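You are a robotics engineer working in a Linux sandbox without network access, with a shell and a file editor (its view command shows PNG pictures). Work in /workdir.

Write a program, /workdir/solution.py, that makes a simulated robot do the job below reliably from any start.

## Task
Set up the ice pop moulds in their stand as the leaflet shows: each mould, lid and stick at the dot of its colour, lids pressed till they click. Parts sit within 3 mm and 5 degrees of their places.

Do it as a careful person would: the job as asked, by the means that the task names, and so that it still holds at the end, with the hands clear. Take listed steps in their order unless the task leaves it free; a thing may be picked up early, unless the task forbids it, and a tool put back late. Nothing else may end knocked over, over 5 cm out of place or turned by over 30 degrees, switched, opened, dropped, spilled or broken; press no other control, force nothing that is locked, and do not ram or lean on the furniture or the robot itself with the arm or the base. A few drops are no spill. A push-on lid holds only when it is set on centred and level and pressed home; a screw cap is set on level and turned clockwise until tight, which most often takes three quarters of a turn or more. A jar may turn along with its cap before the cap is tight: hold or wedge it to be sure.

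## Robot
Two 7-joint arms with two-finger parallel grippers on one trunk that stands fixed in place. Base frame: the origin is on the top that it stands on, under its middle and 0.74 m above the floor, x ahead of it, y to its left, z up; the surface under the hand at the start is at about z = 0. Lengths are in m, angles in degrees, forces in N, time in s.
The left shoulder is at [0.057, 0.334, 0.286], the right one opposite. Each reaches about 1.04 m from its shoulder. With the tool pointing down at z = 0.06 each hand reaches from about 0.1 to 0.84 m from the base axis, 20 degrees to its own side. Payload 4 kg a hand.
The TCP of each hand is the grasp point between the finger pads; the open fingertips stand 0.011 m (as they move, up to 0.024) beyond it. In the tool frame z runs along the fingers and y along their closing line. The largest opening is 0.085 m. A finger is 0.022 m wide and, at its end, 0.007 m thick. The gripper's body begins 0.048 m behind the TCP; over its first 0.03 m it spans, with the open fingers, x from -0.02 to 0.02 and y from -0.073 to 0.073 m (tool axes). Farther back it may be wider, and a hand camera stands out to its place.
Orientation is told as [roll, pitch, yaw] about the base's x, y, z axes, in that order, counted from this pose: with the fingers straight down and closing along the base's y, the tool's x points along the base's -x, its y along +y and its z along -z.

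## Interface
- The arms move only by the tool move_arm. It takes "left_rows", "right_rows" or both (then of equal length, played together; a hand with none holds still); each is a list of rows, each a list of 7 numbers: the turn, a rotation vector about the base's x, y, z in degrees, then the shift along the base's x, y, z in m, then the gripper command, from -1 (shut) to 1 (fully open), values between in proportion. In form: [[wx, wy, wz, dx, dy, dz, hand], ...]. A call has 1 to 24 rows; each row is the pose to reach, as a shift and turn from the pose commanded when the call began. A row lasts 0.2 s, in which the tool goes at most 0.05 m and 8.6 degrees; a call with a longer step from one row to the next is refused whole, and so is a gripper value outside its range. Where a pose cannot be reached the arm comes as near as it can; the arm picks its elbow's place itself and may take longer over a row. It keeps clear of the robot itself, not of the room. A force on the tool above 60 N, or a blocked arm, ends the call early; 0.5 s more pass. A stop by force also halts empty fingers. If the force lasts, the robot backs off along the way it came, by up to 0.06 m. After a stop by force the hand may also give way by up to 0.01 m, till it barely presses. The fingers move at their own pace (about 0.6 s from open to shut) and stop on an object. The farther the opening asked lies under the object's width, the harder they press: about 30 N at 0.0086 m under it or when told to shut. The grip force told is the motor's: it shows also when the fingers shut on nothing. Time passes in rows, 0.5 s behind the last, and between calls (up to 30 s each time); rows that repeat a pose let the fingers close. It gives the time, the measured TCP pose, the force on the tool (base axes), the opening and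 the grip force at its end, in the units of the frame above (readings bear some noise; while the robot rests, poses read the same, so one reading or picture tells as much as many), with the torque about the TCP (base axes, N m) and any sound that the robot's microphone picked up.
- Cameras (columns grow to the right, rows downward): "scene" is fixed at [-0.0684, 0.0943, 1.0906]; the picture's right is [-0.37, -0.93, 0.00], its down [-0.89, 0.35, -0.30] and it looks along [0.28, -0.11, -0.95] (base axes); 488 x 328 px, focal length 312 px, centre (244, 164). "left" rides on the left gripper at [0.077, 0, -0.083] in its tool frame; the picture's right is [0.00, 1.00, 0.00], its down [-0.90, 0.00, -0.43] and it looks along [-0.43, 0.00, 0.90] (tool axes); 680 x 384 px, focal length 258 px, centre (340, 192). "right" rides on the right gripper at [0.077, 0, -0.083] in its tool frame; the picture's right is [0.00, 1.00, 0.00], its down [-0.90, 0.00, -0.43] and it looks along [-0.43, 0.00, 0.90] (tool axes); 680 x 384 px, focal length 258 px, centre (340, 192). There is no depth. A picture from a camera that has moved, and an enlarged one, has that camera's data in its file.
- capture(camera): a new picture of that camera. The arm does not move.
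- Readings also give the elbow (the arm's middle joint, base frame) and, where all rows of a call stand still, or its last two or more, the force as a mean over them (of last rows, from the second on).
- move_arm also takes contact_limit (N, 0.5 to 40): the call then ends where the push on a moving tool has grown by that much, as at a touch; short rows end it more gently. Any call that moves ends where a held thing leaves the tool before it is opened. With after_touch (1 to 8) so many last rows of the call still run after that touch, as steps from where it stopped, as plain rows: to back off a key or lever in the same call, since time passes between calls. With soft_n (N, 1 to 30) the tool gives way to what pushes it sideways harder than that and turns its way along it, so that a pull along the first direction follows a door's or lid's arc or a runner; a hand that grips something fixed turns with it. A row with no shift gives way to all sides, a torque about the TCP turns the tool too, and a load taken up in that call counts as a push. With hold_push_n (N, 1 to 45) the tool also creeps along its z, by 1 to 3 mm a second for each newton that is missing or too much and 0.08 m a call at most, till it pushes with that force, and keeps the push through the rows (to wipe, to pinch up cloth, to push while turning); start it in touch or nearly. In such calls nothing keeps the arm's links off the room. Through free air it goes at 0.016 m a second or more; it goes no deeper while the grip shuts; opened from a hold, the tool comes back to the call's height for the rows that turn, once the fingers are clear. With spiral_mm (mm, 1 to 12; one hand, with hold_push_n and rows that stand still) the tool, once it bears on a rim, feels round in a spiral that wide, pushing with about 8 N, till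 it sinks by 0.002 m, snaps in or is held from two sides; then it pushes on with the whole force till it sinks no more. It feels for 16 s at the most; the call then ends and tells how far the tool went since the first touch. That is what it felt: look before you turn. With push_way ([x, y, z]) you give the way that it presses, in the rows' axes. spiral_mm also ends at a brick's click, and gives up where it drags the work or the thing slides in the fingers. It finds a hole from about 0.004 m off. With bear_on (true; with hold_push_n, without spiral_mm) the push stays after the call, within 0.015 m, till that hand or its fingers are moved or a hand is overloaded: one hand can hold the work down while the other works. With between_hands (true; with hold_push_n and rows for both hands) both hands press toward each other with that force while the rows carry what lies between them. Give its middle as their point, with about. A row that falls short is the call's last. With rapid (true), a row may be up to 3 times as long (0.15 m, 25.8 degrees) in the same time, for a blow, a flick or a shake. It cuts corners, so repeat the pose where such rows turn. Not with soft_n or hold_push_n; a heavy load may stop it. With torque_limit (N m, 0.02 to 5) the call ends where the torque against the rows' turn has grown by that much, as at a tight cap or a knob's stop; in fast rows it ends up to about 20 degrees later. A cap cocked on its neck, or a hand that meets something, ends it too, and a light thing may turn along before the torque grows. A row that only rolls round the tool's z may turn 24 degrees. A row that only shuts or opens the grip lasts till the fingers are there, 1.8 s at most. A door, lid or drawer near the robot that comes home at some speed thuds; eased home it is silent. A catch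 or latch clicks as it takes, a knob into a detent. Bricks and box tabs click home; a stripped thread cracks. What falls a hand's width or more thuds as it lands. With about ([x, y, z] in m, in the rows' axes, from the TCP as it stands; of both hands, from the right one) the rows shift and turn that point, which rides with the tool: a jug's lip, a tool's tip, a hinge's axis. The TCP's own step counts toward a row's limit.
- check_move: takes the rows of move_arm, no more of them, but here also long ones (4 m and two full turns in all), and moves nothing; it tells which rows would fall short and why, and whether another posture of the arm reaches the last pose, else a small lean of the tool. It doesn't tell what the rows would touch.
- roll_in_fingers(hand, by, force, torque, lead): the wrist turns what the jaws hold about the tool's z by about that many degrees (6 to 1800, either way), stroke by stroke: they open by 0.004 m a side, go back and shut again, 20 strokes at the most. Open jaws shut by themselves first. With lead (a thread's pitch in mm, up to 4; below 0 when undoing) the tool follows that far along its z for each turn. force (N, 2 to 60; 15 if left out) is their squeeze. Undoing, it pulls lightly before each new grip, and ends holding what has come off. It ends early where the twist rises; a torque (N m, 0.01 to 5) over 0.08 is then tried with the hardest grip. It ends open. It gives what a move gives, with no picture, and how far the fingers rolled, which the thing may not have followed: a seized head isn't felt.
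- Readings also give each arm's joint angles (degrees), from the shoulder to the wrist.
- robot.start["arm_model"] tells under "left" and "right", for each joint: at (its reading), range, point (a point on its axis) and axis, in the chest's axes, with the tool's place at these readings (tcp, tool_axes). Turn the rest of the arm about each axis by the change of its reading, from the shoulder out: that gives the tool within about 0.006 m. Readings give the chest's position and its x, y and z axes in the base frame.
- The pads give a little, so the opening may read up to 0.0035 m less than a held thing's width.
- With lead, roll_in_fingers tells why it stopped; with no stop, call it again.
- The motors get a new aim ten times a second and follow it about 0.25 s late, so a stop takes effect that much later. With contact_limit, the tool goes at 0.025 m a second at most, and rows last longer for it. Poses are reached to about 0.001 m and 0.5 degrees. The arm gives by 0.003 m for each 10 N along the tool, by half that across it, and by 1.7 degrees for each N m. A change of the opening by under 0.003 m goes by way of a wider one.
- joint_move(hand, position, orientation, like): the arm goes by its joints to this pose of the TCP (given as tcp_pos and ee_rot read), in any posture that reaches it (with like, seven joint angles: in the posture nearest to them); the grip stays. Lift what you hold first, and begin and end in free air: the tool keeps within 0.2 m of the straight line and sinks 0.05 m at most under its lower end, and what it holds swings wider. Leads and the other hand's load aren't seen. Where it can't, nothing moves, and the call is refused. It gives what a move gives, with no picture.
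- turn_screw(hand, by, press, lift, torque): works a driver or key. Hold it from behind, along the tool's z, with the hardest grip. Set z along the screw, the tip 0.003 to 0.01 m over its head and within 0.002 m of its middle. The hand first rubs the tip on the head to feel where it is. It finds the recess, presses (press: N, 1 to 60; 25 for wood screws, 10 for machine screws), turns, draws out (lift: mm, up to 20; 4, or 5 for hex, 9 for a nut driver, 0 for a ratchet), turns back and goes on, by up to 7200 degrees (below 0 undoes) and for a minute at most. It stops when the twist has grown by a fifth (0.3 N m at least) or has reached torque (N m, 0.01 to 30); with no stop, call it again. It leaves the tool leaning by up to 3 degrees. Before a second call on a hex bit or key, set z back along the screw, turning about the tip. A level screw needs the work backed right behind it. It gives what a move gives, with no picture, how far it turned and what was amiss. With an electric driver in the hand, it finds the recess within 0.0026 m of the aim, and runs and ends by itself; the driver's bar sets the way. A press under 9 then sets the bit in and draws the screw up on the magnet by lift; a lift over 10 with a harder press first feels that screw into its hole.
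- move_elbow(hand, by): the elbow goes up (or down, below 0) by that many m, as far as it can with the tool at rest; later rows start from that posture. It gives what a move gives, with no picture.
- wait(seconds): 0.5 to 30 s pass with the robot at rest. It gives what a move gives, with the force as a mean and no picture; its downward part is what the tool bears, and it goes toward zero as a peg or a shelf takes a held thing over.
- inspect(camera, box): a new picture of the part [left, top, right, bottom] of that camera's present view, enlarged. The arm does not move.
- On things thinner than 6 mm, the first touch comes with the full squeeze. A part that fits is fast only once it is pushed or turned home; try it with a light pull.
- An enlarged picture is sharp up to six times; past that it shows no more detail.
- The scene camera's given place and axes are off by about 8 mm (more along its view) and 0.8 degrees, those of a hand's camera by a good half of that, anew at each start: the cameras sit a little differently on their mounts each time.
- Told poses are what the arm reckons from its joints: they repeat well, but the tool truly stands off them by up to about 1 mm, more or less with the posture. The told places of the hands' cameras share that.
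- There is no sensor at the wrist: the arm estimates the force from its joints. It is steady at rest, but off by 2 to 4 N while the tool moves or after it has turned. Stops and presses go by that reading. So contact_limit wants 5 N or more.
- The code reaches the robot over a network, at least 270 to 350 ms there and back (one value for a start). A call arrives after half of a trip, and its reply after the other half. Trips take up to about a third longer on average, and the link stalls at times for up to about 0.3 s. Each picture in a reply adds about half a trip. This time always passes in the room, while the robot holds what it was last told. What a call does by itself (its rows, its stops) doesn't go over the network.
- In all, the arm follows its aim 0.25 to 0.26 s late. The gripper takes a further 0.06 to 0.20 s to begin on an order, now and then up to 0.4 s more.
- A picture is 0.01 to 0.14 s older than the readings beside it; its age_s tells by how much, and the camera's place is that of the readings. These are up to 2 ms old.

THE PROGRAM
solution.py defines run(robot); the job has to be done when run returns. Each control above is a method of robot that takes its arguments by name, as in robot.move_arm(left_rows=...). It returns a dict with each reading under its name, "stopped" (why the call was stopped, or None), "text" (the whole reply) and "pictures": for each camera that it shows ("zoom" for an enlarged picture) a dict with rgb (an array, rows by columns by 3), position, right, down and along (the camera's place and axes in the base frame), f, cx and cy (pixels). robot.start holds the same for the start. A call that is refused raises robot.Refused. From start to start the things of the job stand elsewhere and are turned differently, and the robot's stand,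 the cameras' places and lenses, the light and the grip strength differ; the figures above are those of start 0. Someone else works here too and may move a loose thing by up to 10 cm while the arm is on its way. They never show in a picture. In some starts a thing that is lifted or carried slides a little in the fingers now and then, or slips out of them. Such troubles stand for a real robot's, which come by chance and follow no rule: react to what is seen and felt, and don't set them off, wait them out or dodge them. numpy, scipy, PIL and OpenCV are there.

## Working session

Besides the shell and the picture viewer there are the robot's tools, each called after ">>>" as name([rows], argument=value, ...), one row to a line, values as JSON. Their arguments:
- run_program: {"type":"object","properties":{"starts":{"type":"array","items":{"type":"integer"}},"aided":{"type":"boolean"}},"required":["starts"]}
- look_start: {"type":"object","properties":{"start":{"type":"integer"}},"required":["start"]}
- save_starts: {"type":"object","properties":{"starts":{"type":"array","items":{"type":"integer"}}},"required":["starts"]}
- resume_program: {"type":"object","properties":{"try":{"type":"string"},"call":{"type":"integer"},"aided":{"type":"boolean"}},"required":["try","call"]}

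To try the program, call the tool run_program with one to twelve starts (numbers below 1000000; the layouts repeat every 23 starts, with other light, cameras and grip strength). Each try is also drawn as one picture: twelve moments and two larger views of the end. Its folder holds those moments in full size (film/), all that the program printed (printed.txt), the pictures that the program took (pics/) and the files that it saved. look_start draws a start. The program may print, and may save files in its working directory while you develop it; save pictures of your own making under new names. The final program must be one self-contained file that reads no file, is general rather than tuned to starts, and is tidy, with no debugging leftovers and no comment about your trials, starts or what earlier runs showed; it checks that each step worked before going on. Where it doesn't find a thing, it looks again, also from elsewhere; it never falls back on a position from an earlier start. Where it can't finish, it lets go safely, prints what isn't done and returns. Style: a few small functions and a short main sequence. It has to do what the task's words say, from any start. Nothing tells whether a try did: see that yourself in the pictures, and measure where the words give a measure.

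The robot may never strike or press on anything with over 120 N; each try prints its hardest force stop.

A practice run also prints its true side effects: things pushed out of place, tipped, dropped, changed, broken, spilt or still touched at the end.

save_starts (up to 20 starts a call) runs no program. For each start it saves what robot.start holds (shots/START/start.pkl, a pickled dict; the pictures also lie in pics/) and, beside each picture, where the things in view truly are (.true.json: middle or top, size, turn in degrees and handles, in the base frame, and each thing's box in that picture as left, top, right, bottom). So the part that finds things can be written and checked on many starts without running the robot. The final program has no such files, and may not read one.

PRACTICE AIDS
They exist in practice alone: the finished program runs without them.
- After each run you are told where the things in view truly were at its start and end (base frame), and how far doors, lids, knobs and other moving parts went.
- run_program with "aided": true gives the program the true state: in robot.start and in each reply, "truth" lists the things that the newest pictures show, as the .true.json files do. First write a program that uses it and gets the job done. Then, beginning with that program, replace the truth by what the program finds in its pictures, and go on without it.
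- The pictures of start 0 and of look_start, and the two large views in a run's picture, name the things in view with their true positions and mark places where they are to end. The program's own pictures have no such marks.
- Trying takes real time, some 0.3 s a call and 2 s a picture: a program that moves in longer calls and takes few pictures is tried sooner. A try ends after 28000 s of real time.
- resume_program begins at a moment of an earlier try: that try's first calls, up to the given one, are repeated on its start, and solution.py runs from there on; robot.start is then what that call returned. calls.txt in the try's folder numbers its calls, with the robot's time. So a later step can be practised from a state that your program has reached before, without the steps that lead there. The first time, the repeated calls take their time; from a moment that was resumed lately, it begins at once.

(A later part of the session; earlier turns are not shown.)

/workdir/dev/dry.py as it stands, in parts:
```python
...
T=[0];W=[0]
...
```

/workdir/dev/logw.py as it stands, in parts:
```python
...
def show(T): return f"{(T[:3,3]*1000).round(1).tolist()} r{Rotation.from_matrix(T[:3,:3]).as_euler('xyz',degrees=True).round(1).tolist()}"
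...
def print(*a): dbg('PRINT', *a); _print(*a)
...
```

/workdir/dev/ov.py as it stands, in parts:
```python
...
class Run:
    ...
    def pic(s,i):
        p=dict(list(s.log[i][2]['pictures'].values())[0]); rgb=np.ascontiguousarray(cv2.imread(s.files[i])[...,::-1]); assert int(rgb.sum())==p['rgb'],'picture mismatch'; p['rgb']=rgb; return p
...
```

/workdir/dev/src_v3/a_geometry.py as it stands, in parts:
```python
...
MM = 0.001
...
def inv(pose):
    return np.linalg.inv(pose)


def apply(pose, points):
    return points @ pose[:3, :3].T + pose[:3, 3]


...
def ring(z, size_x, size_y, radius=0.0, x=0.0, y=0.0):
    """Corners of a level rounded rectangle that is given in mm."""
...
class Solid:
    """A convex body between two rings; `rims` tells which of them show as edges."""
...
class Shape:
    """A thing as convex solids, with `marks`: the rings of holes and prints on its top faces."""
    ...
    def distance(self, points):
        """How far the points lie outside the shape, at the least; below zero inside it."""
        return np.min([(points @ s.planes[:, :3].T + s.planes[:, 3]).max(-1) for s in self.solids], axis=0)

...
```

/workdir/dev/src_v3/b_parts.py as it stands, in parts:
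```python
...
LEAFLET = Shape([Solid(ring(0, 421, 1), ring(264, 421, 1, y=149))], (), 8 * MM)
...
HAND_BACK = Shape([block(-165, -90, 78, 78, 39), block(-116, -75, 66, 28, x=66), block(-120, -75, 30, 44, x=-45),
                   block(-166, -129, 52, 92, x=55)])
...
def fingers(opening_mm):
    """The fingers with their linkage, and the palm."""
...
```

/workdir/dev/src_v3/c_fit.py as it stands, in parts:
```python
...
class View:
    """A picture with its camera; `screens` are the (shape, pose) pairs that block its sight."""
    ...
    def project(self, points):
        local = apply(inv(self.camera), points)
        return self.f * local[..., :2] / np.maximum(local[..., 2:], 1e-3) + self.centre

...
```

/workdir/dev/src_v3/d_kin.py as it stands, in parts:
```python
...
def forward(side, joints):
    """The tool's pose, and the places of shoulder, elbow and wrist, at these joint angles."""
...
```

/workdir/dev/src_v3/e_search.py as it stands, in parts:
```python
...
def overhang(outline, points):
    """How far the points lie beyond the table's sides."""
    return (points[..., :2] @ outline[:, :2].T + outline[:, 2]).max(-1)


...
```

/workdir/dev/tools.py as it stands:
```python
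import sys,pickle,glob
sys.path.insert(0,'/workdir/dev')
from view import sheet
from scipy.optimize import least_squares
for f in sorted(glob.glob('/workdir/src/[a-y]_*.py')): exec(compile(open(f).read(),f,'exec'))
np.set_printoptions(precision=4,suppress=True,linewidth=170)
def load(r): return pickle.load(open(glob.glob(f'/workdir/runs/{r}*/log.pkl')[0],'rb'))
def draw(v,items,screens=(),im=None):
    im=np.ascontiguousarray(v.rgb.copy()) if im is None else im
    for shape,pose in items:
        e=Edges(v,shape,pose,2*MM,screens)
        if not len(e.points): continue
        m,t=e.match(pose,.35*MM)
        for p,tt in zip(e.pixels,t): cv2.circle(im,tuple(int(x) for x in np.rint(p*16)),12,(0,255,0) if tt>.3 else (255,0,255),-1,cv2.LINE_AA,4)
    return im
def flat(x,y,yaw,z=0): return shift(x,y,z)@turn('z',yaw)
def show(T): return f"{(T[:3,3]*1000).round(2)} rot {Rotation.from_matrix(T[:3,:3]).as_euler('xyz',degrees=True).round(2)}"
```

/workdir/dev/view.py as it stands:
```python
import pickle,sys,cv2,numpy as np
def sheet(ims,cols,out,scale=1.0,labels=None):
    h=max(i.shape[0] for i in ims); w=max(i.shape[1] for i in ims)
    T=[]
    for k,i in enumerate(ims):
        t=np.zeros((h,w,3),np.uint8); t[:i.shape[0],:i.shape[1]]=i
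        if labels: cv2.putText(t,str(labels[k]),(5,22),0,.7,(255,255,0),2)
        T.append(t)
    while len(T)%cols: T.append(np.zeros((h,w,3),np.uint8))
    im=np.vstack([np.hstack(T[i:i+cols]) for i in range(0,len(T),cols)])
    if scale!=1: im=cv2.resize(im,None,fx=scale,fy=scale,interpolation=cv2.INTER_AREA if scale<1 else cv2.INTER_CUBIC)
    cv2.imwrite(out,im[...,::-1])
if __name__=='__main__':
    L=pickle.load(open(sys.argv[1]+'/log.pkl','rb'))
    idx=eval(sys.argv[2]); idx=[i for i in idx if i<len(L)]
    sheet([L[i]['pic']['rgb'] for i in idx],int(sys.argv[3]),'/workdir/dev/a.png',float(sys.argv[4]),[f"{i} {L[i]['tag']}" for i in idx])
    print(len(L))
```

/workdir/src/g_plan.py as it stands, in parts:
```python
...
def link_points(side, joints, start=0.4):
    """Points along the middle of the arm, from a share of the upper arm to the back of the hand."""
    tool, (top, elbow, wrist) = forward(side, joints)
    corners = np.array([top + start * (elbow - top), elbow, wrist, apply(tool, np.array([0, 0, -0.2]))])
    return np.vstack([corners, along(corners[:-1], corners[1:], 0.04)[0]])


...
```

```bash
cd /workdir; sed -n 256,275p runs/021_start36/notes.txt | cut -c1-330; echo; sed -n 635,712p runs/021_start27/notes.txt | cut -c1-300
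```

```text
[283 t593]     left 8.0 stopped in row 4 (left hand): the force on the tool changed by as much as was asked; the commanded pose now lies on the row's line, as far along as the tool got [] [0.2382, -0.054, 0.1154] F [0.4, -0.4, 1.3] w 0.05
[286 t596] fit MOULD v1 0.99 d[0.1, 0.0, 0.2] r[0.1, 0.2, -0.1]
[286 t596] MOVE stand 81 [156.1, 74.3, -0.4] r[-0.2, -0.2, -100.1]
[286 t596] choose ==== red lid left w14 o28 lean24 cost1.6 at [238.3, -219.7, 0.0] r[0.0, 0.0, 91.0] 
[288 t602]     left None stopped (left hand): the force on the tool passed its limit at 60 N (the readings are from after the stop); the commanded pose is now the measured one [] [0.2581, -0.0966, 0.1038] F [0.4, 0.1, -0.5] w 0.0328
[288 t602] PRINT red lid: the left hand was held up
[302 t638] locate stand [251.3, 62.9, 0.0] r[0.0, 0.0, -97.3]
[302 t638] review v4 missing []
[302 t638] choose ==== red lid left w14 o28 lean0 cost2.9 at [238.3, -219.7, 0.0] r[0.0, 0.0, 91.0] 
[308 t653] fit LID v1 0.93 d[-0.2, 0.4, 0.5] r[-0.1, 0.1, 0.2]
[309 t657]     left 8.0 None [] [0.2386, -0.2191, 0.036] F [-0.9, 0.0, 0.1] w 0.028
[310 t657] fit LID v1 0.93 d[-0.2, 0.0, -0.1] r[0.0, 0.0, 0.0]
[316 t671] fit other v1 0.37 d[0.9, 2.5, 0.9] r[-0.1, 0.6, 0.1]
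[318 t673] fit other v1 0.35 d[1.0, 2.2, 0.8] r[-0.2, 0.6, 0.1]
[318 t673] PRINT red lid: the stand is not where it was
[322 t684] fit LID v1 1.00 d[0.1, -0.2, -0.4] r[-0.6, -0.1, -0.1]
[322 t684] measure_load [0.3, 0.1, 36.2] r[179.7, 0.1, 90.1] q[70.0, 48.0, -3.0, 75.0, 3.0, 57.0, 104.0]
[323 t688]     left 8.0 None [] [0.2392, -0.2193, 0.0366] F [-1.5, 0.8, 4.4] w 0.014
[338 t726] review v4 missing []
[338 t726] choose ==== red lid right w14 o28 lean12 cost3.3 at [237.8, -220.1, 0.4] r[-0.1, 0.1, 91.2] 

[1192 t2617] fit STICK v1 0.89 d[-13.3, 0.6, 1.8] r[0.3, 7.7, -0.1]
[1192 t2617] fit STICK v1 0.80 d[11.0, 0.6, 0.1] r[0.3, -7.3, -0.1]
[1192 t2617] fit STICK v1 0.63 d[-19.2, 0.6, 3.6] r[0.3, 9.1, -0.0]
[1192 t2617] fit STICK v1 0.84 d[21.5, 0.6, 1.2] r[0.3, -9.6, -0.1]
[1192 t2617] fit STICK v1 0.68 d[-30.5, 0.6, 7.8] r[0.3, 15.6, 0.0]
[1192 t2617] fit STICK v1 0.53 d[10.0, -0.7, -2.7] r[-0.6, -3.4, 0.2]
[1192 t2617] fit STICK v1 0.65 d[-25.4, -0.4, 6.9] r[-0.5, 10.4, -0.1]
[1192 t2617] fit STICK v1 0.66 d[25.1, -0.7, 5.2] r[-0.8, -7.1, 0.2]
[1192 t2617] measure_load [87.6, -0.6, 56.7] r[-179.5, 70.2, 0.2] q[3.0, 65.0, -0.0, 48.0, -33.0, 80.0, 49.0]
[1193 t2621]     left 8.0 None [] [0.6683, 0.1261, 0.0316] F [0.4, 1.4, 0.7] w 0.0152
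[1204 t2643]     left None stopped (left hand): the force on the tool passed its limit at 109 N (the readings are from after the stop); the commanded pose is now the measured one [] [0.7053, 0.1623, 0.148] F [6.1, 1.2, -9.5] w 0.0851
[1204 t2643] examine red stick guess [723.9, 41.8, 4.1] r[-81.2, -57.5, 33.4] -> None
[1204 t2643] examine    TRUE [709.0, 84.0, 5.0] tilt 86 yaw 5.0 got None
[1217 t2679] review v4 missing ['red stick']
[1217 t2679] locate red stick None
[1217 t2679] stray_paint red stick [[0.48, -0.465, 0.032], [0.465, -0.395, 0.081], [0.24, 0.035, 0.102]]
[1232 t2703] examine red stick guess [480.0, -465.0, -23.0] r[0.0, 0.0, 0.0] -> None
[1232 t2703] examine    TRUE [743.0, 87.0, 4.0] tilt 87 yaw -66.0 got None
[1245 t2719] examine red stick guess [465.0, -395.0, 26.0] r[0.0, 0.0, 0.0] -> None
[1245 t2719] examine    TRUE [743.0, 87.0, 4.0] tilt 87 yaw -66.0 got None
[1258 t2739] examine red stick guess [240.0, 35.0, 47.0] r[0.0, 0.0, 0.0] -> None
[1258 t2739] examine    TRUE [743.0, 87.0, 4.0] tilt 87 yaw -66.0 got None
[1270 t2777] review v8 missing ['red stick']
[1270 t2777] locate red stick None
[1270 t2777] stray_paint red stick [[0.235, 0.035, 0.102], [0.465, -0.355, 0.102], [0.47, -0.425, 0.053]]
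[1283 t2802] examine red stick guess [235.0, 35.0, 47.0] r[0.0, 0.0, 0.0] -> None
[1283 t2802] examine    TRUE [743.0, 87.0, 4.0] tilt 87 yaw -66.0 got None
[1296 t2823] examine red stick guess [465.0, -355.0, 47.0] r[0.0, 0.0, 0.0] -> None
[1296 t2823] examine    TRUE [743.0, 87.0, 4.0] tilt 87 yaw -66.0 got None
[1309 t2840] examine red stick guess [470.0, -425.0, -2.0] r[0.0, 0.0, 0.0] -> None
[1309 t2840] examine    TRUE [743.0, 87.0, 4.0] tilt 87 yaw -66.0 got None
[1323 t2870] review v12 missing ['red stick']
[1323 t2870] locate red stick None
[1323 t2870] stray_paint red stick [[0.73, 0.115, 0.011]]
[1334 t2899] examine red stick guess [730.0, 115.0, -44.0] r[0.0, 0.0, 0.0] -> None
[1334 t2899] examine    TRUE [743.0, 87.0, 4.0] tilt 87 yaw -66.0 got None
[1348 t2931] review v16 missing ['red stick']
[1348 t2931] locate red stick None
[1348 t2931] stray_paint red stick [[0.73, 0.115, 0.011]]
[1359 t2961] examine red stick guess [730.0, 115.0, -44.0] r[0.0, 0.0, 0.0] -> None
[1359 t2961] examine    TRUE [743.0, 87.0, 4.0] tilt 87 yaw -66.0 got None
[1359 t2961] PRINT red stick: it is not to be seen
[1359 t2961] MOVE block 20 [476.3, -421.1, 0.0] r[0.0, 0.0, -98.6]
[1359 t2961] choose ==== orange stick right w6 o20 lean0 cost0.6 at [478.8, -404.5, 5.0] r[0.0, 0.0, -98.4] 
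[1365 t2975] fit STICK v1 0.12 d[-6.7, 2.3, -0.1] r[-0.0, 0.1, 0.9]
[1365 t2975] fit STICK v1 0.12 d[-7.1, 1.2, -0.5] r[-0.5, 0.4, 0.9]
[1365 t2975] fit STICK v1 0.14 d[-6.9, 4.8, 0.7] r[0.4, 0.4, 0.5]
[1365 t2975] fit STICK v1 0.17 d[-4.6, 9.4, 0.7] r[-0.0, -0.7, 0.8]
[1365 t2975] PRINT orange stick: it is not where it was
[1379 t3013] locate block [464.4, -405.3, 0.0] r[0.0, 0.0, 81.4]
[1379 t3013] review v4 missing ['red stick', 'orange stick', 'yellow stick', 'green stick', 'blue stick', 'purple stick']
[1379 t3013] locate red stick None
[1379 t3013] stray_paint red stick [[0.24, 0.035, 0.102], [0.18, 0.025, 0.039]]
[1392 t3036] examine red stick guess [240.0, 35.0, 47.0] r[0.0, 0.0, 0.0] -> None
[1392 t3036] examine    TRUE [743.0, 87.0, 4.0] tilt 87 yaw -66.0 got None
[1405 t3057] examine red stick guess [180.0, 25.0, -16.0] r[0.0, 0.0, 0.0] -> None
[1405 t3057] examine    TRUE [743.0, 87.0, 4.0] tilt 87 yaw -66.0 got None
[1405 t3057] locate orange stick [467.1, -388.4, 5.0] r[0.0, 0.0, 80.9]
[1405 t3057] locate yellow stick [450.0, -494.9, 5.0] r[0.0, 0.0, 81.0]
[1405 t3057] locate green stick [478.2, -315.4, 5.0] r[0.0, 0.0, 81.8]
[1405 t3057] locate blue stick [461.6, -425.2, 5.0] r[0.0, 0.0, 81.4]
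[1405 t3057] locate purple stick [472.7, -352.2, 5.0] r[0.0, 0.0, 81.2]
[1419 t3100] review v8 missing ['red stick']
[1419 t3100] locate red stick None
[1419 t3100] stray_paint red stick [[0.245, 0.03, 0.095]]
[1432 t3126] examine red stick guess [245.0, 30.0, 40.0] r[0.0, 0.0, 0.0] -> None
[1432 t3126] examine    TRUE [743.0, 87.0, 4.0] tilt 87 yaw -66.0 got None
[1446 t3160] review v12 missing ['red stick']
[1446 t3160] locate red stick None
[1446 t3160] stray_paint red stick [[0.245, 0.035, 0.102], [0.73, 0.09, 0.032], [0.72, 0.03, 0.095]]
[1459 t3189] examine red stick guess [245.0, 35.0, 47.0] r[0.0, 0.0, 0.0] -> None
[1459 t3189] examine    TRUE [743.0, 87.0, 4.0] tilt 87 yaw -66.0 got None
[1466 t3208]     left None stopped in row 4 (left hand): the arm was blocked (hand on something outside); the commanded pose is now the measured one [] [0.6516, 0.0686, 0.2653] F [2.3, 7.8, 3.7] w 0.0832
[1469 t3212]     left None stopped in row 3 (left hand): the force on the tool passed its limit at 75 N (the readings are from after the stop); the commanded pose is now the measured one [] [0.7048, 0.1998, 0.2727] F [2.4, 0.6, -2.0] w 0.0851
[1469 t3212] examine red stick guess [730.0, 90.0, -23.0] r[0.0, 0.0, 0.0] -> None
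[1469 t3212] examine    TRUE [743.0, 87.0, 4.0] tilt 87 yaw -66.0 got None
[1473 t3219] examine red stick guess [720.0, 30.0, 40.0] r[0.0, 0.0, 0.0] -> None
[1473 t3219] examine    TRUE [743.0, 87.0, 4.0] tilt 87 yaw -66.0 got None
```

View /workdir/runs/021_start27/film.png

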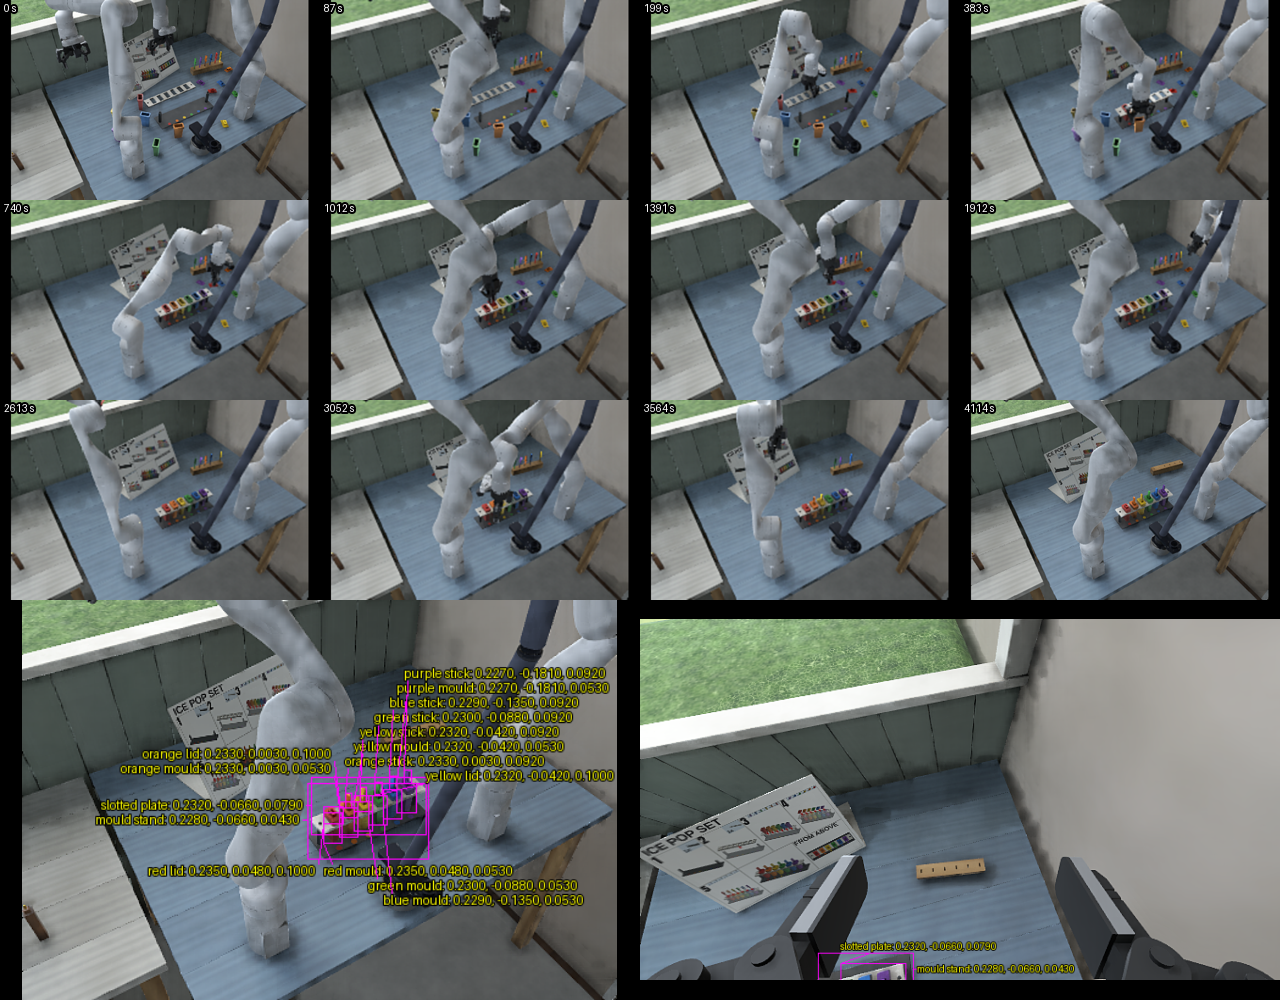

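View /workdir/runs/021_start24/film.png

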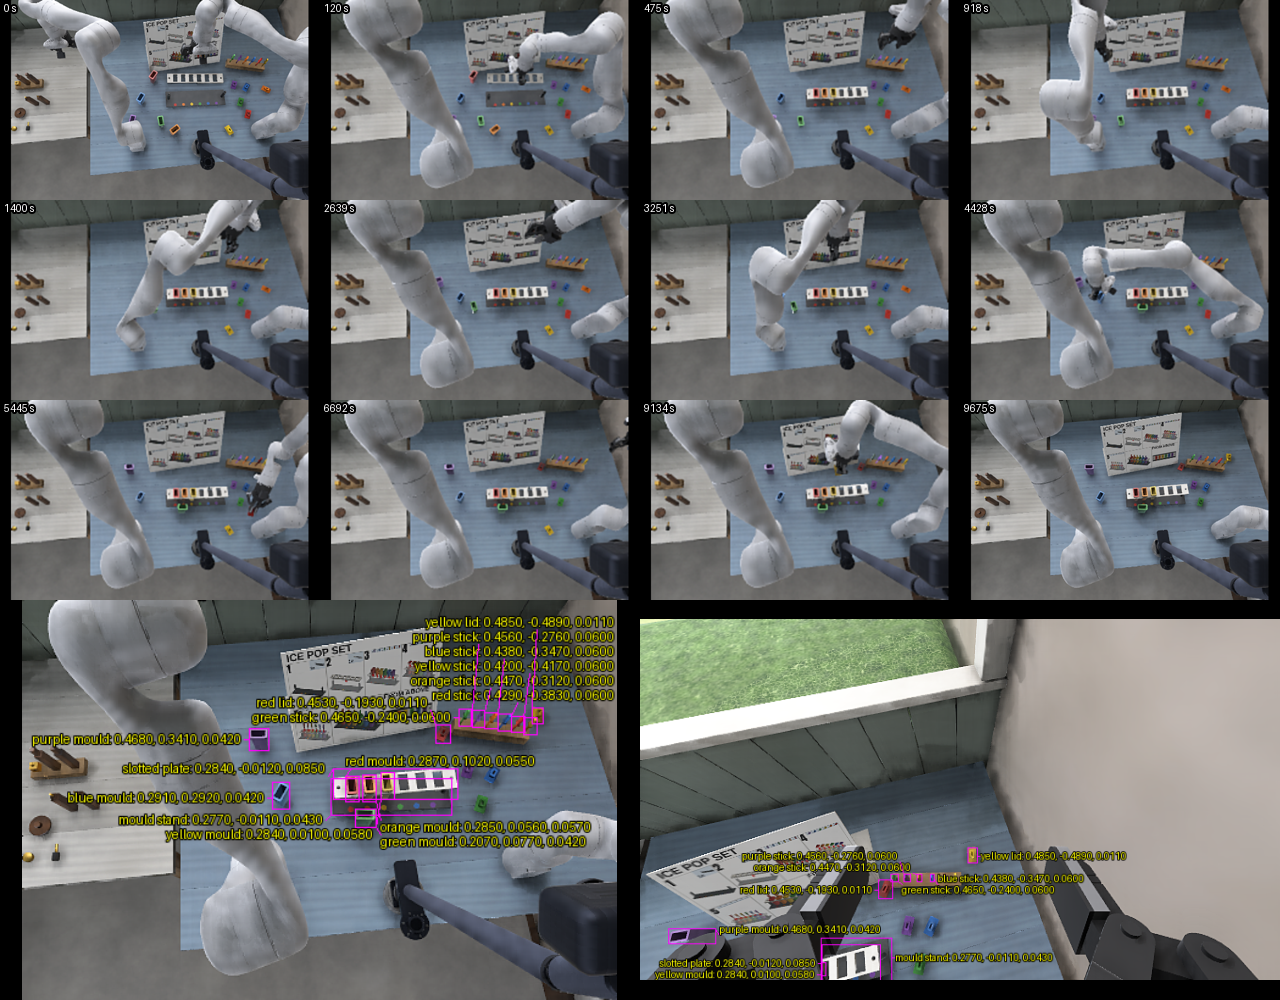

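```bash
cd /workdir; sed -n 560,634p runs/021_start27/notes.txt | grep -v "fit STICK" | cut -c1-300; grep -n "" runs/021_start27/calls.txt | sed -n 1190,1208p | cut -c1-260
```

```text
[1082 t2399] choose ==== purple lid right w14 o28 lean12 cost1.0 at [375.4, -289.7, 0.0] r[0.0, 0.0, -68.1] 
[1087 t2407] fit LID v1 0.98 d[0.4, -0.3, 0.2] r[0.0, 0.0, 0.2]
[1088 t2410]     right 8.0 None [] [0.378, -0.2883, 0.0377] F [0.1, -0.1, 0.5] w 0.0281
[1089 t2410] fit LID v1 0.94 d[0.1, 0.4, 0.4] r[-0.0, 0.0, 0.0]
[1095 t2419] fit other v1 0.71 d[-0.2, -0.3, -0.0] r[-0.1, 0.0, 0.1]
[1096 t2419] fit LID v1 0.95 d[-0.1, -0.2, -0.1] r[0.1, 0.2, 0.1]
[1096 t2419] measure_load [4.8, -0.1, 37.5] r[-167.9, -0.1, 89.9] q[31.0, 9.0, -1.0, 129.0, -8.0, 53.0, -28.0]
[1096 t2419] fit MOULD v1 0.88 d[0.8, -0.3, -0.2] r[0.1, 0.1, 0.1]
[1096 t2419] fit MOULD v1 0.87 d[0.8, -0.3, -0.2] r[0.1, 0.1, 0.1]
[1096 t2419] fit MOULD v1 0.87 d[0.8, -0.3, -0.2] r[0.1, 0.1, 0.1]
[1097 t2423]     right 8.0 None [] [0.2306, -0.1815, 0.1381] F [-0.1, 0.5, 1.7] w 0.0141
[1098 t2423] fit LID v1 0.81 d[-0.1, -0.1, -0.0] r[-0.2, 0.2, 0.0]
[1098 t2423] fit LID v1 0.81 d[-0.1, -0.1, -0.0] r[-0.3, 0.2, 0.0]
[1098 t2423] fit LID v1 0.58 d[-0.1, -1.1, -1.9] r[-0.8, 0.1, 0.1]
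[1098 t2423] fit LID v1 0.67 d[-0.1, 3.3, 1.4] r[1.5, 0.1, 0.0]
[1098 t2423] fit LID v1 0.59 d[-0.1, -4.0, -1.8] r[-8.5, 0.1, 0.0]
[1098 t2423] fit LID v1 0.68 d[-0.1, 5.6, 2.0] r[9.1, 0.1, 0.1]
[1098 t2423] fit LID v1 0.49 d[0.0, 3.1, -2.4] r[-2.7, 0.1, -0.0]
[1098 t2423] fit LID v1 0.71 d[0.2, 1.9, 11.1] r[-8.6, 0.3, 0.2]
[1098 t2423] fit LID v1 0.19 d[-0.2, -11.7, 6.1] r[-0.9, -0.0, 0.0]
[1098 t2423] fit LID v1 0.65 d[0.2, 3.1, 12.3] r[-0.1, 0.2, 0.2]
[1098 t2423] measure_load [4.7, -0.1, 37.5] r[-168.2, -0.1, 89.9] q[31.0, 13.0, -1.0, 131.0, -8.0, 46.0, -28.0]
[1098 t2423] fit MOULD v2 0.82 d[-0.0, -0.0, -0.5] r[-0.0, 0.0, -0.1]
[1098 t2423] fit MOULD v2 0.82 d[-0.1, -0.0, -0.5] r[-0.0, 0.0, -0.1]
[1098 t2423] fit MOULD v2 0.84 d[-0.0, -0.0, -0.6] r[-0.0, 0.0, -0.1]
[1099 t2426]     right 8.0 stopped in row 1 (right hand): the force on the tool changed by as much as was asked; the commanded pose now lies on the row's line, as far along as the tool got ['heard: snap'] [0.2303, -0.181, 0.1268] F [1.2, -1.0, 0.2] w 0.0141
[1100 t2427]     right 17.5 stopped in row 1 (right hand): the force on the tool changed by as much as was asked; the commanded pose now lies on the row's line, as far along as the tool got [] [0.2304, -0.1811, 0.1261] F [-0.1, 0.0, -0.6] w 0.0141
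[1104 t2431] fit LID v1 0.95 d[-0.5, -0.2, 0.4] r[-0.2, 0.1, -0.3]
[1104 t2431] choose ==== red lid left w14 o28 lean12 cost1.2 at [283.4, 253.7, -0.5] r[-0.2, -0.2, -128.7] 
[1111 t2444] fit LID v1 0.94 d[-0.3, 0.3, 0.9] r[0.1, 0.1, 0.1]
[1112 t2448]     left 8.0 None [] [0.2857, 0.2513, 0.0369] F [1.5, 0.2, 1.4] w 0.0281
[1113 t2448] fit LID v1 0.96 d[-0.2, -0.0, 0.0] r[0.1, 0.0, -0.0]
[1119 t2457] fit other v1 0.79 d[0.5, 0.7, -0.5] r[-0.1, -0.2, -0.1]
[1120 t2457] fit LID v1 0.99 d[0.0, -0.8, -1.9] r[-0.7, 0.0, -0.0]
[1120 t2457] measure_load [4.5, 0.0, 38.9] r[-168.5, -0.0, 90.0] q[47.0, 20.0, -2.0, 113.0, -10.0, 56.0, -42.0]
[1120 t2457] fit MOULD v1 0.97 d[0.1, -0.5, 0.4] r[-0.1, -0.2, -0.1]
[1121 t2461]     left 8.0 None [] [0.2391, 0.0478, 0.1395] F [0.6, -0.8, -2.2] w 0.0141
[1122 t2461] fit LID v1 1.00 d[0.0, -0.0, -0.0] r[-0.0, 0.0, -0.0]
[1122 t2461] measure_load [4.5, 0.0, 38.9] r[-168.5, -0.0, 90.0] q[47.0, 22.0, -3.0, 115.0, -10.0, 50.0, -41.0]
[1122 t2461] fit MOULD v2 0.97 d[0.1, -0.2, 0.2] r[-0.1, -0.1, -0.2]
[1123 t2462]     left 8.0 None [] [0.2396, 0.0486, 0.1388] F [-0.5, 0.2, -1.2] w 0.0141
[1124 t2462] fit LID v1 0.99 d[0.0, -0.0, -0.0] r[-0.0, 0.0, -0.0]
[1124 t2462] measure_load [4.5, 0.0, 38.9] r[-168.6, -0.0, 90.0] q[48.0, 22.0, -2.0, 116.0, -10.0, 50.0, -42.0]
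[1124 t2462] fit MOULD v3 0.98 d[0.0, -0.0, -0.2] r[-0.0, -0.0, 0.0]
[1125 t2464]     left 8.0 None [] [0.2379, 0.0485, 0.1385] F [1.7, 0.1, -0.6] w 0.0141
[1126 t2464] fit LID v1 0.99 d[0.0, -0.0, -0.0] r[0.0, 0.0, -0.0]
[1126 t2464] measure_load [4.5, 0.0, 38.9] r[-168.5, -0.0, 90.0] q[48.0, 22.0, -2.0, 116.0, -10.0, 50.0, -42.0]
[1127 t2466]     left 8.0 None [] [0.2396, 0.0488, 0.1388] F [0.8, 0.4, -0.3] w 0.0141
[1128 t2466] fit LID v1 0.98 d[0.0, 0.0, 0.0] r[0.0, 0.0, -0.0]
[1128 t2466] measure_load [4.5, 0.0, 38.9] r[-168.5, -0.0, 90.0] q[48.0, 22.0, -2.0, 116.0, -10.0, 50.0, -41.0]
[1129 t2467]     left 8.0 None [] [0.2386, 0.0478, 0.1396] F [-1.3, 0.5, -0.9] w 0.0141
[1130 t2469]     left 8.0 stopped in row 1 (left hand): the force on the tool changed by as much as was asked; the commanded pose now lies on the row's line, as far along as the tool got ['heard: snap'] [0.2393, 0.0476, 0.1285] F [-0.2, -2.6, 0.7] w 0.0141
[1131 t2470]     left 17.5 stopped in row 1 (left hand): the force on the tool changed by as much as was asked; the commanded pose now lies on the row's line, as far along as the tool got [] [0.2393, 0.0477, 0.1284] F [-1.9, 1.6, 1.6] w 0.0141
[1135 t2474] fit LID v1 1.00 d[0.7, -0.1, 0.5] r[-0.3, 0.0, -0.2]
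[1135 t2474] choose ==== red stick right w6 o20 lean0 cost0.9 at [455.7, -461.7, 5.0] r[0.0, 0.0, -98.0] 
[1142 t2490]     right 8.0 None [] [0.455, -0.4628, 0.1183] F [0.3, -0.1, 0.0] w 0.0201
[1149 t2502]     right None stopped (right hand): the held thing left the tool; the commanded pose is now the measured one [] [0.2351, 0.0487, 0.2822] F [0.2, -1.2, -0.8] w 0.0
[1149 t2502] PRINT red stick: it is not between the fingers
[1163 t2543] review v4 missing ['red stick']
[1163 t2543] locate red stick None
[1163 t2543] stray_paint red stick [[0.285, 0.1, 0.018], [0.32, 0.035, 0.06]]
[1178 t2572] any_pose 4 0.91 paint 1.00 tilt 85 low -0.0
[1178 t2572] examine red stick guess [285.0, 100.0, -37.0] r[0.0, 0.0, 0.0] -> [321.1, 33.2, 3.1] r[-81.2, -57.5, 18.9]
[1178 t2572] examine    TRUE [296.0, 83.0, 8.0] tilt 85 yaw 18.0 got [297.0, 82.0, 8.0]
[1178 t2572] choose ==== red stick left w14 o20 lean70 cost13.3 at [321.1, 33.2, 3.1] r[-81.2, -57.5, 18.9] RELAY [723.9, 41.8, 4.1] r[-81.2, -57.5, 33.4]
[1184 t2600]     left 8.0 None [] [0.2877, 0.1288, 0.0312] F [-1.5, -0.2, -2.0] w 0.0201
1190:1190 2615.5 s joint_move
1191:1191 2617.0 s move_arm
1192:1192 2617.3 s inspect
1193:1193 2620.7 s move_arm
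1194:1194 2622.1 s move_arm
1195:1195 2623.8 s move_arm
1196:1196 2625.6 s move_arm
1197:1197 2627.4 s move_arm
1198:1198 2629.7 s joint_move
1199:1199 2632.0 s joint_move
1200:1200 2634.4 s joint_move
1201:1201 2636.0 s move_arm
1202:1202 2636.3 s inspect
1203:1203 2638.9 s joint_move
1204:1204 2643.1 s joint_move
1205:1205 2645.1 s joint_move
1206:1206 2647.7 s joint_move
1207:1207 2651.1 s joint_move
1208:1208 2651.5 s capture
```

```bash
cd /workdir; grep -nE "    (left|right) " runs/021_start24/notes.txt | grep -vE "8.0 None \[\]" | cut -c1-90,200-340 | head -40; cat dev/ov.py | head -60
```

```text
59:[93 t215]     right 8.0 stopped in row 2 (right hand): the force on the tool changed by, -0.0106, 0.0952] F [-0.1, -0.5, 1.2] w 0.058
74:[115 t256]     left 8.0 stopped in row 3 (left hand): the force on the tool changed by  0.1029, 0.107] F [1.6, 0.2, 0.1] w 0.05
93:[137 t298]     right 8.0 stopped in row 4 (right hand): the force on the tool changed b7, 0.0568, 0.107] F [-0.3, 0.3, -0.1] w 0.05
118:[159 t338]     left 8.0 stopped in row 4 (left hand): the force on the tool changed by 0.0091, 0.1083] F [0.0, 0.1, 1.1] w 0.05
130:[183 t381]     left 8.0 stopped in row 3 (left hand): the force on the tool changed by, 0.1938, 0.0982] F [-1.0, 0.5, 2.2] w 0.05
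178:[292 t616]     left 8.0 stopped in row 3 (left hand): the force on the tool changed by, 0.1986, 0.1012] F [0.1, 0.3, -0.5] w 0.0287
204:[367 t809]     right 8.0 stopped in row 3 (right hand): the force on the tool changed 84, 0.1944, 0.0977] F [0.6, -0.5, 0.8] w 0.05
215:[404 t905]     left 8.0 stopped in row 3 (left hand): the force on the tool changed by, 0.1938, 0.099] F [-0.1, -0.5, 1.0] w 0.05
260:[512 t1148]     left 8.0 stopped in row 3 (left hand): the force on the tool changed b, 0.2233, 0.0979] F [0.7, 0.2, 0.0] w 0.05
290:[574 t1285]     left 8.0 stopped in row 3 (left hand): the force on the tool changed b2, 0.289, 0.0998] F [0.8, 1.3, 0.1] w 0.0287
301:[609 t1361]     left 8.0 stopped in row 3 (left hand): the force on the tool changed b7, 0.2917, 0.0975] F [-0.4, -0.2, -1.7] w 0.05
337:[718 t1631]     left 8.0 stopped in row 3 (left hand): the force on the tool changed b3, 0.2937, 0.0976] F [0.0, 0.9, 0.4] w 0.05
381:[869 t1999]     left 8.0 stopped in row 3 (left hand): the force on the tool changed b2, 0.2905, 0.0998] F [0.3, 0.2, 0.8] w 0.0292
391:[892 t2048]     left 8.0 stopped in row 3 (left hand): the force on the tool changed b2, 0.3392, 0.101] F [-1.4, -1.1, 1.4] w 0.0287
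445:[1004 t2319]     left 8.0 stopped in row 3 (left hand): the force on the tool changed 85, 0.3381, 0.1001] F [3.0, -0.1, 1.7] w 0.0287
512:[1185 t2721]     left 8.0 stopped in row 3 (left hand): the force on the tool changed 46, 0.4069, 0.0985] F [-0.3, 0.1, 0.0] w 0.0287
542:[1249 t2860]     left 8.0 stopped in row 3 (left hand): the force on the tool changed 94, 0.2235, 0.0978] F [1.8, 1.2, 1.8] w 0.05
590:[1362 t3121]     left 8.0 stopped in row 3 (left hand): the force on the tool changed 03, 0.2259, 0.1004] F [-1.0, 0.1, 0.3] w 0.0287
601:[1397 t3218]     left 8.0 stopped in row 3 (left hand): the force on the tool changed 96, 0.2233, 0.0978] F [-0.4, 0.5, -0.1] w 0.05
637:[1514 t3515]     left 8.0 stopped in row 3 (left hand): the force on the tool changed 44, 0.2263, 0.1002] F [-1.1, -0.1, 0.1] w 0.0287
694:[1641 t3785]     left 8.0 stopped in row 3 (left hand): the force on the tool changed 86, 0.2939, 0.0974] F [1.6, 0.2, 1.0] w 0.05
714:[1676 t3862]     left 8.0 stopped in row 3 (left hand): the force on the tool changed 01, 0.2902, 0.1] F [0.7, 0.1, 0.5] w 0.0287
778:[1863 t4314]     left 8.0 stopped in row 3 (left hand): the force on the tool changed 29, 0.2904, 0.1] F [2.1, 0.8, 1.0] w 0.0287
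843:[2074 t4812]     left 8.0 stopped in row 3 (left hand): the force on the tool changed 46, 0.4051, 0.0987] F [-0.4, 1.9, 1.1] w 0.0287
865:[2150 t5003]     left 8.0 stopped in row 3 (left hand): the force on the tool changed 41, 0.4066, 0.0951] F [-1.6, 1.9, 1.9] w 0.05
949:[2359 t5448]     right 8.0 stopped in row 3 (right hand): the force on the tool change1613, -0.287, 0.0361] F [-0.1, 0.2, 1.9] w 0.0139
972:[2394 t5530]     right 8.0 stopped in row 3 (right hand): the force on the tool change1549, -0.2762, 0.0374] F [-0.5, 1.2, 0.8] w 0.024
1007:[2485 t5766]     left None None ['heard: thud'] [0.3801, -0.1002, 0.3801] F [0.6, -0.
1049:[2642 t6077]     right 8.0 stopped in row 3 (right hand): the force on the tool chang.2893, -0.4226, 0.0379] F [-1.0, -1.0, 1.8] w 0.024
1060:[2677 t6157]     right 8.0 stopped in row 3 (right hand): the force on the tool chang.2888, -0.4185, 0.0381] F [-0.3, 0.0, 1.7] w 0.0139
1082:[2751 t6345]     right 8.0 stopped in row 3 (right hand): the force on the tool chang.2891, -0.4223, 0.0382] F [0.7, -1.0, 2.0] w 0.024
1096:[2786 t6426]     right 8.0 stopped in row 3 (right hand): the force on the tool chang.2896, -0.4181, 0.0383] F [-0.9, -0.2, 0.7] w 0.0139
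1129:[2928 t6772]     left None None ['heard: thud'] [0.3802, -0.0998, 0.3799] F [1.3, -0.
1155:[3058 t7010]     left 8.0 stopped in row 3 (left hand): the force on the tool changed393, -0.1199, 0.0474] F [-1.1, -1.3, 1.0] w 0.0
1193:[3166 t7244]     right 8.0 stopped in row 3 (right hand): the force on the tool chang.0821, -0.1614, 0.038] F [0.4, -0.3, 0.5] w 0.0139
1226:[3275 t7492]     left 8.0 stopped in row 3 (left hand): the force on the tool changed757, -0.163, 0.0361] F [-0.5, 0.3, 0.5] w 0.024
1237:[3312 t7587]     right 8.0 stopped in row 3 (right hand): the force on the tool chang.0827, -0.1596, 0.0375] F [-0.6, -0.5, 0.7] w 0.0139
from tools import *
class Run:
    def __init__(s,name):
        s.dir=sorted(glob.glob(f'/workdir/runs/*{name}'))[-1]; s.d=pickle.load(open(s.dir+'/log.pkl','rb')); s.log=s.d['log']
        fs=[f for f in sorted(glob.glob(s.dir+'/pics/*.png'),key=lambda f:int(f.split('/')[-1].split('_')[0])) if '/000_' not in f]
        idx=[i for i,l in enumerate(s.log) if l[0] in('capture','inspect') and isinstance(l[2],dict)]
        s.files=dict(zip(idx,fs)); s.complete=len(idx)==len(fs)
    def pic(s,i):
        p=dict(list(s.log[i][2]['pictures'].values())[0]); rgb=np.ascontiguousarray(cv2.imread(s.files[i])[...,::-1]); assert int(rgb.sum())==p['rgb'],'picture mismatch'; p['rgb']=rgb; return p
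    def start(s):
        st=dict(s.d['start']); st['pictures']={k:{**p,'rgb':np.ascontiguousarray(cv2.imread(f'{s.dir}/pics/000_{k}.png')[...,::-1])} for k,p in st['pictures'].items()}; return st
    def overlay(s,n,gamma=.75):
        i=max(k for k in s.files if k<n); v=View(s.pic(i)); im=np.ascontiguousarray((255*(v.rgb/255.)**gamma).astype(np.uint8))
        for m,name,pose,share,cam in s.d['fits']:
            if m==i+1 and name!='other' and np.abs(cam-v.told).max()<.03: v.camera=cam; draw(v,[(globals()[name],pose)],im=im)
        return im
if __name__=='__main__':
    r=Run(sys.argv[1]); ns=eval(sys.argv[2]); cols=int(sys.argv[3]) if len(sys.argv)>3 else 3
    if isinstance(ns,range): ns=[i+1 for i in r.files if i+1 in ns]
    sheet([r.overlay(n) for n in ns],cols,'/workdir/dev/a.png',float(sys.argv[4]) if len(sys.argv)>4 else 1.0,ns)
```

```bash
cd /workdir/dev; cat tools.py | head -30; cat st.py; cat > /tmp/o1.py <<'E'
from tools import *
import pickle
d=pickle.load(open('/workdir/runs/021_start27/log.pkl','rb'))
st=d['states']; k=max(i for i in st if i<=1204); s=st[k]
out=np.array(s['outline']); print(out.round(3))
from scipy.spatial import HalfspaceIntersection
hs=HalfspaceIntersection(out,np.array([0.3,0.])); print(hs.intersections.round(2))
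L=np.array(s['things']['leaflet'][0])
for i in list(range(1196,1206))+list(range(1462,1470)):
    n,kw,r=d['log'][i]
    if isinstance(r,dict) and 'left_joint angles' in r:
        q=np.array(r['left_joint angles']); T,(sh,el,wr)=forward(1,q)
        hb=apply(T,HAND_BACK.points)
        pts=np.vstack([apply(T,HAND_BACK.skin),apply(T,fingers(85).skin)])
        print(i+1,n,kw.get('position') and np.round(kw['position'],3),T[:3,3].round(3),T[:3,2].round(2),'over',overhang(out,pts).max().round(3),overhang(out,np.array([el,wr])).max().round(3)+.056,'leaf',LEAFLET.distance(apply(inv(L),pts)).min().round(3),(LEAFLET.distance(apply(inv(L),link_points(1,q))).min()-.056).round(3), (r['stopped'] or '')[:60])
E
python3 /tmp/o1.py 2>&1 || (cp /tmp/o1.py ./o1.py; python3 o1.py)
```

```text
import sys,pickle,glob
sys.path.insert(0,'/workdir/dev')
from view import sheet
from scipy.optimize import least_squares
for f in sorted(glob.glob('/workdir/src/[a-y]_*.py')): exec(compile(open(f).read(),f,'exec'))
np.set_printoptions(precision=4,suppress=True,linewidth=170)
def load(r): return pickle.load(open(glob.glob(f'/workdir/runs/{r}*/log.pkl')[0],'rb'))
def draw(v,items,screens=(),im=None):
    im=np.ascontiguousarray(v.rgb.copy()) if im is None else im
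    for shape,pose in items:
        e=Edges(v,shape,pose,2*MM,screens)
        if not len(e.points): continue
        m,t=e.match(pose,.35*MM)
        for p,tt in zip(e.pixels,t): cv2.circle(im,tuple(int(x) for x in np.rint(p*16)),12,(0,255,0) if tt>.3 else (255,0,255),-1,cv2.LINE_AA,4)
    return im
def flat(x,y,yaw,z=0): return shift(x,y,z)@turn('z',yaw)
def show(T): return f"{(T[:3,3]*1000).round(2)} rot {Rotation.from_matrix(T[:3,:3]).as_euler('xyz',degrees=True).round(2)}"
from dry import *
import os
def from_state(name,n):
    d=sorted(glob.glob(f'/workdir/runs/*{name}'))[-1]
    S=(pickle.load(open(d+'/states.pkl','rb')) if os.path.exists(d+'/states.pkl') else pickle.load(open(d+'/log.pkl','rb'))['states'])[n]
    sc=scene(0)
    for t in sc.things:
        pose,seated,home=S['things'][t.name]; t.pose=None if pose is None else np.array(pose)
        if home is not None: t.seated,t.home=seated,np.array(home)
    sc.outline=np.array(S['outline']); sc.slots=S['slots']; sc.by={t.name:t for t in sc.things}; return sc
Traceback (most recent call last):
  File "/tmp/o1.py", line 1, in <module>
    from tools import *
ModuleNotFoundError: No module named 'tools'
[[ 1.    -0.009 -0.826]
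 [-0.    -1.    -0.67 ]
 [ 1.    -0.    -0.83 ]
 [-1.    -0.    -0.1  ]
 [-0.987 -0.158 -0.165]
 [-0.914  0.406 -0.262]
 [-0.     1.    -0.52 ]
 [-0.038  0.999 -0.512]]
[[ 0.82 -0.67]
 [-0.1   0.42]
 [ 0.83  0.41]
 [ 0.83  0.52]
 [-0.1  -0.42]
 [-0.06 -0.67]
 [ 0.2   0.52]
 [-0.06  0.51]]
1197 move_arm None [0.678 0.154 0.161] [-0.2  -0.54 -0.82] over -0.027 -0.031999999999999994 leaf 0.02 0.022 
1198 joint_move [0.679 0.152 0.255] [0.679 0.153 0.253] [-0.2  -0.53 -0.82] over -0.026 -0.030999999999999993 leaf 0.01 0.097 
1199 joint_move [ 0.597 -0.015  0.52 ] [ 0.598 -0.014  0.519] [ 0.15 -0.55 -0.82] over -0.157 -0.21100000000000002 leaf 0.237 0.354 
1200 joint_move [0.558 0.113 0.322] [0.559 0.115 0.321] [-0. -0. -1.] over -0.193 -0.21200000000000002 leaf 0.046 0.201 
1201 move_arm None [0.559 0.114 0.209] [ 0.  0. -1.] over -0.192 -0.21300000000000002 leaf -0.0 0.089 
1203 joint_move [0.791 0.223 0.607] [0.793 0.225 0.605] [ 0.82 -0.3  -0.49] over 0.002 -0.135 leaf 0.292 0.374 
1204 joint_move [0.688 0.163 0.189] [0.706 0.163 0.147] [-0.12 -0.11 -0.99] over -0.04 -0.029000000000000005 leaf 0.029 0.024 stopped (left hand): the force on the tool passed its limit 
1205 joint_move [0.705 0.162 0.165] [0.705 0.164 0.164] [-0.12 -0.11 -0.99] over -0.04 -0.028000000000000004 leaf 0.026 0.042 
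1206 joint_move [0.604 0.355 0.419] [0.604 0.356 0.419] [ 0.04  0.03 -1.  ] over -0.105 -0.118 leaf 0.145 0.299 
1463 joint_move [0.345 0.406 0.723] [0.344 0.407 0.721] [ 0.74  0.2  -0.64] over -0.043 0.036000000000000004 leaf 0.443 0.512 
1464 joint_move [0.574 0.298 0.572] [0.573 0.299 0.571] [ 0.42 -0.02 -0.91] over -0.143 -0.14 leaf 0.29 0.426 
1465 joint_move [0.65  0.09  0.303] [0.651 0.091 0.302] [ 0. -0. -1.] over -0.077 -0.121 leaf 0.027 0.182 
1466 move_arm None [0.653 0.07  0.263] [ 0.05 -0.09 -0.99] over -0.079 -0.134 leaf -0.0 0.142 stopped in row 4 (left hand): the arm was blocked (hand on s
1467 joint_move [0.681 0.144 0.248] [0.683 0.134 0.272] [ 0.06 -0.11 -0.99] over -0.05 -0.10600000000000001 leaf 0.023 0.15 
1468 joint_move [0.7   0.22  0.232] [0.706 0.204 0.273] [ 0.04 -0.09 -0.99] over -0.027 -0.08000000000000002 leaf 0.039 0.152 
1469 move_arm None [0.706 0.201 0.271] [ 0.04 -0.11 -0.99] over -0.027 -0.08000000000000002 leaf 0.038 0.149 stopped in row 3 (left hand): the force on the tool passed i
1470 move_arm None [0.707 0.205 0.272] [ 0.05 -0.09 -0.99] over -0.026 -0.08100000000000002 leaf 0.04 0.151 
```

```bash
cd /workdir/dev; cat > o2.py <<'E'
from ov import *
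r=Run('021_start27')
ns=[i for i in r.files if 1186<=i<=1216 or 1320<=i<=1335 or 1458<=i<=1474]
print(ns, r.complete)
sheet([r.pic(i)['rgb'] for i in ns[:12]],4,'/workdir/dev/a.png',0.55,ns[:12])
E
python3 o2.py
```

```text
[1191, 1201, 1207, 1210, 1213, 1216, 1322, 1328, 1333, 1458, 1472] True
```

View /workdir/dev/a.png

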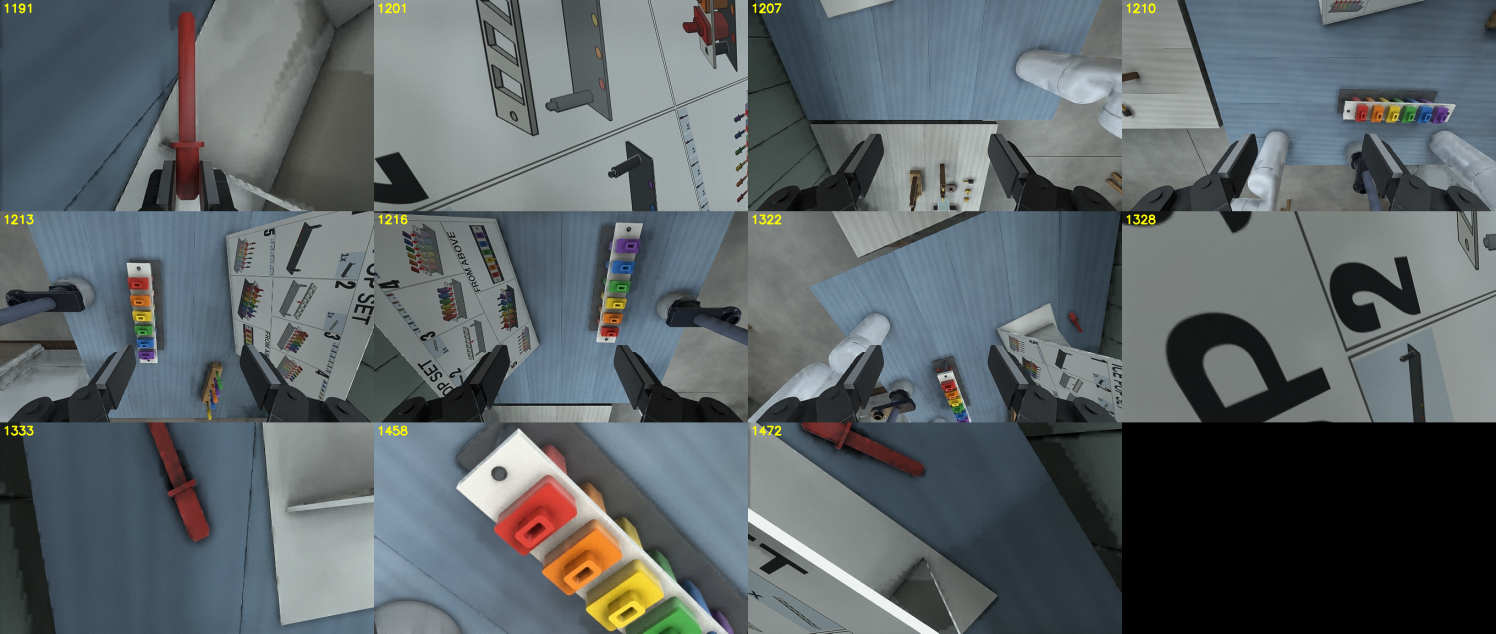

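```bash
cd /workdir/dev; cat > o2.py <<'E'
from ov import *
r=Run('021_start27')
st=r.d['states']; s=st[max(i for i in st if i<=200)]; L=np.array(s['things']['leaflet'][0]); cor=np.array(s['hands'][0][0])
E=Shape([Solid(ring(0,421,190,y=95),ring(264,421,1,y=149))],(),4*MM)
ims=[]
for i in list(r.files)[:10]:
    v=View(r.pic(i)); im=v.rgb.copy()
    pts=apply(L,E.rims[0]); ok=apply(inv(v.camera),pts)[:,2]>.02
    for p in v.project(pts)[ok]: cv2.circle(im,(int(p[0]),int(p[1])),1,(255,0,255),-1)
    ims.append(im)
r2=Run('016_start2'); 
sheet(ims,4,'/workdir/dev/a.png',0.7,list(range(10)))
v=View(r.pic(1322)); print(show(L))
for k in sorted(st)[::8]: print(k, show(np.array(st[k]['things']['leaflet'][0])))
im=cv2.resize(v.rgb[130:300,430:680],None,fx=4,fy=4); cv2.imwrite('b.png',im[...,::-1])
E
python3 o2.py
```

```text
[517.   -62.92   0.  ] rot [  0.     0.   -75.57]
34 [517.   -62.92   0.  ] rot [  0.     0.   -75.57]
223 [517.   -62.92   0.  ] rot [  0.     0.   -75.57]
459 [517.   -62.92   0.  ] rot [  0.     0.   -75.57]
723 [517.   -62.92   0.  ] rot [  0.     0.   -75.57]
970 [517.   -62.92   0.  ] rot [  0.     0.   -75.57]
1163 [517.   -62.92   0.  ] rot [  0.     0.   -75.57]
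1296 [517.   -62.92   0.  ] rot [  0.     0.   -75.57]
1459 [517.   -62.92   0.  ] rot [  0.     0.   -75.57]
1586 [560.21  59.7    0.  ] rot [  0.     0.   -75.06]
1732 [560.21  59.7    0.  ] rot [  0.     0.   -75.06]
```

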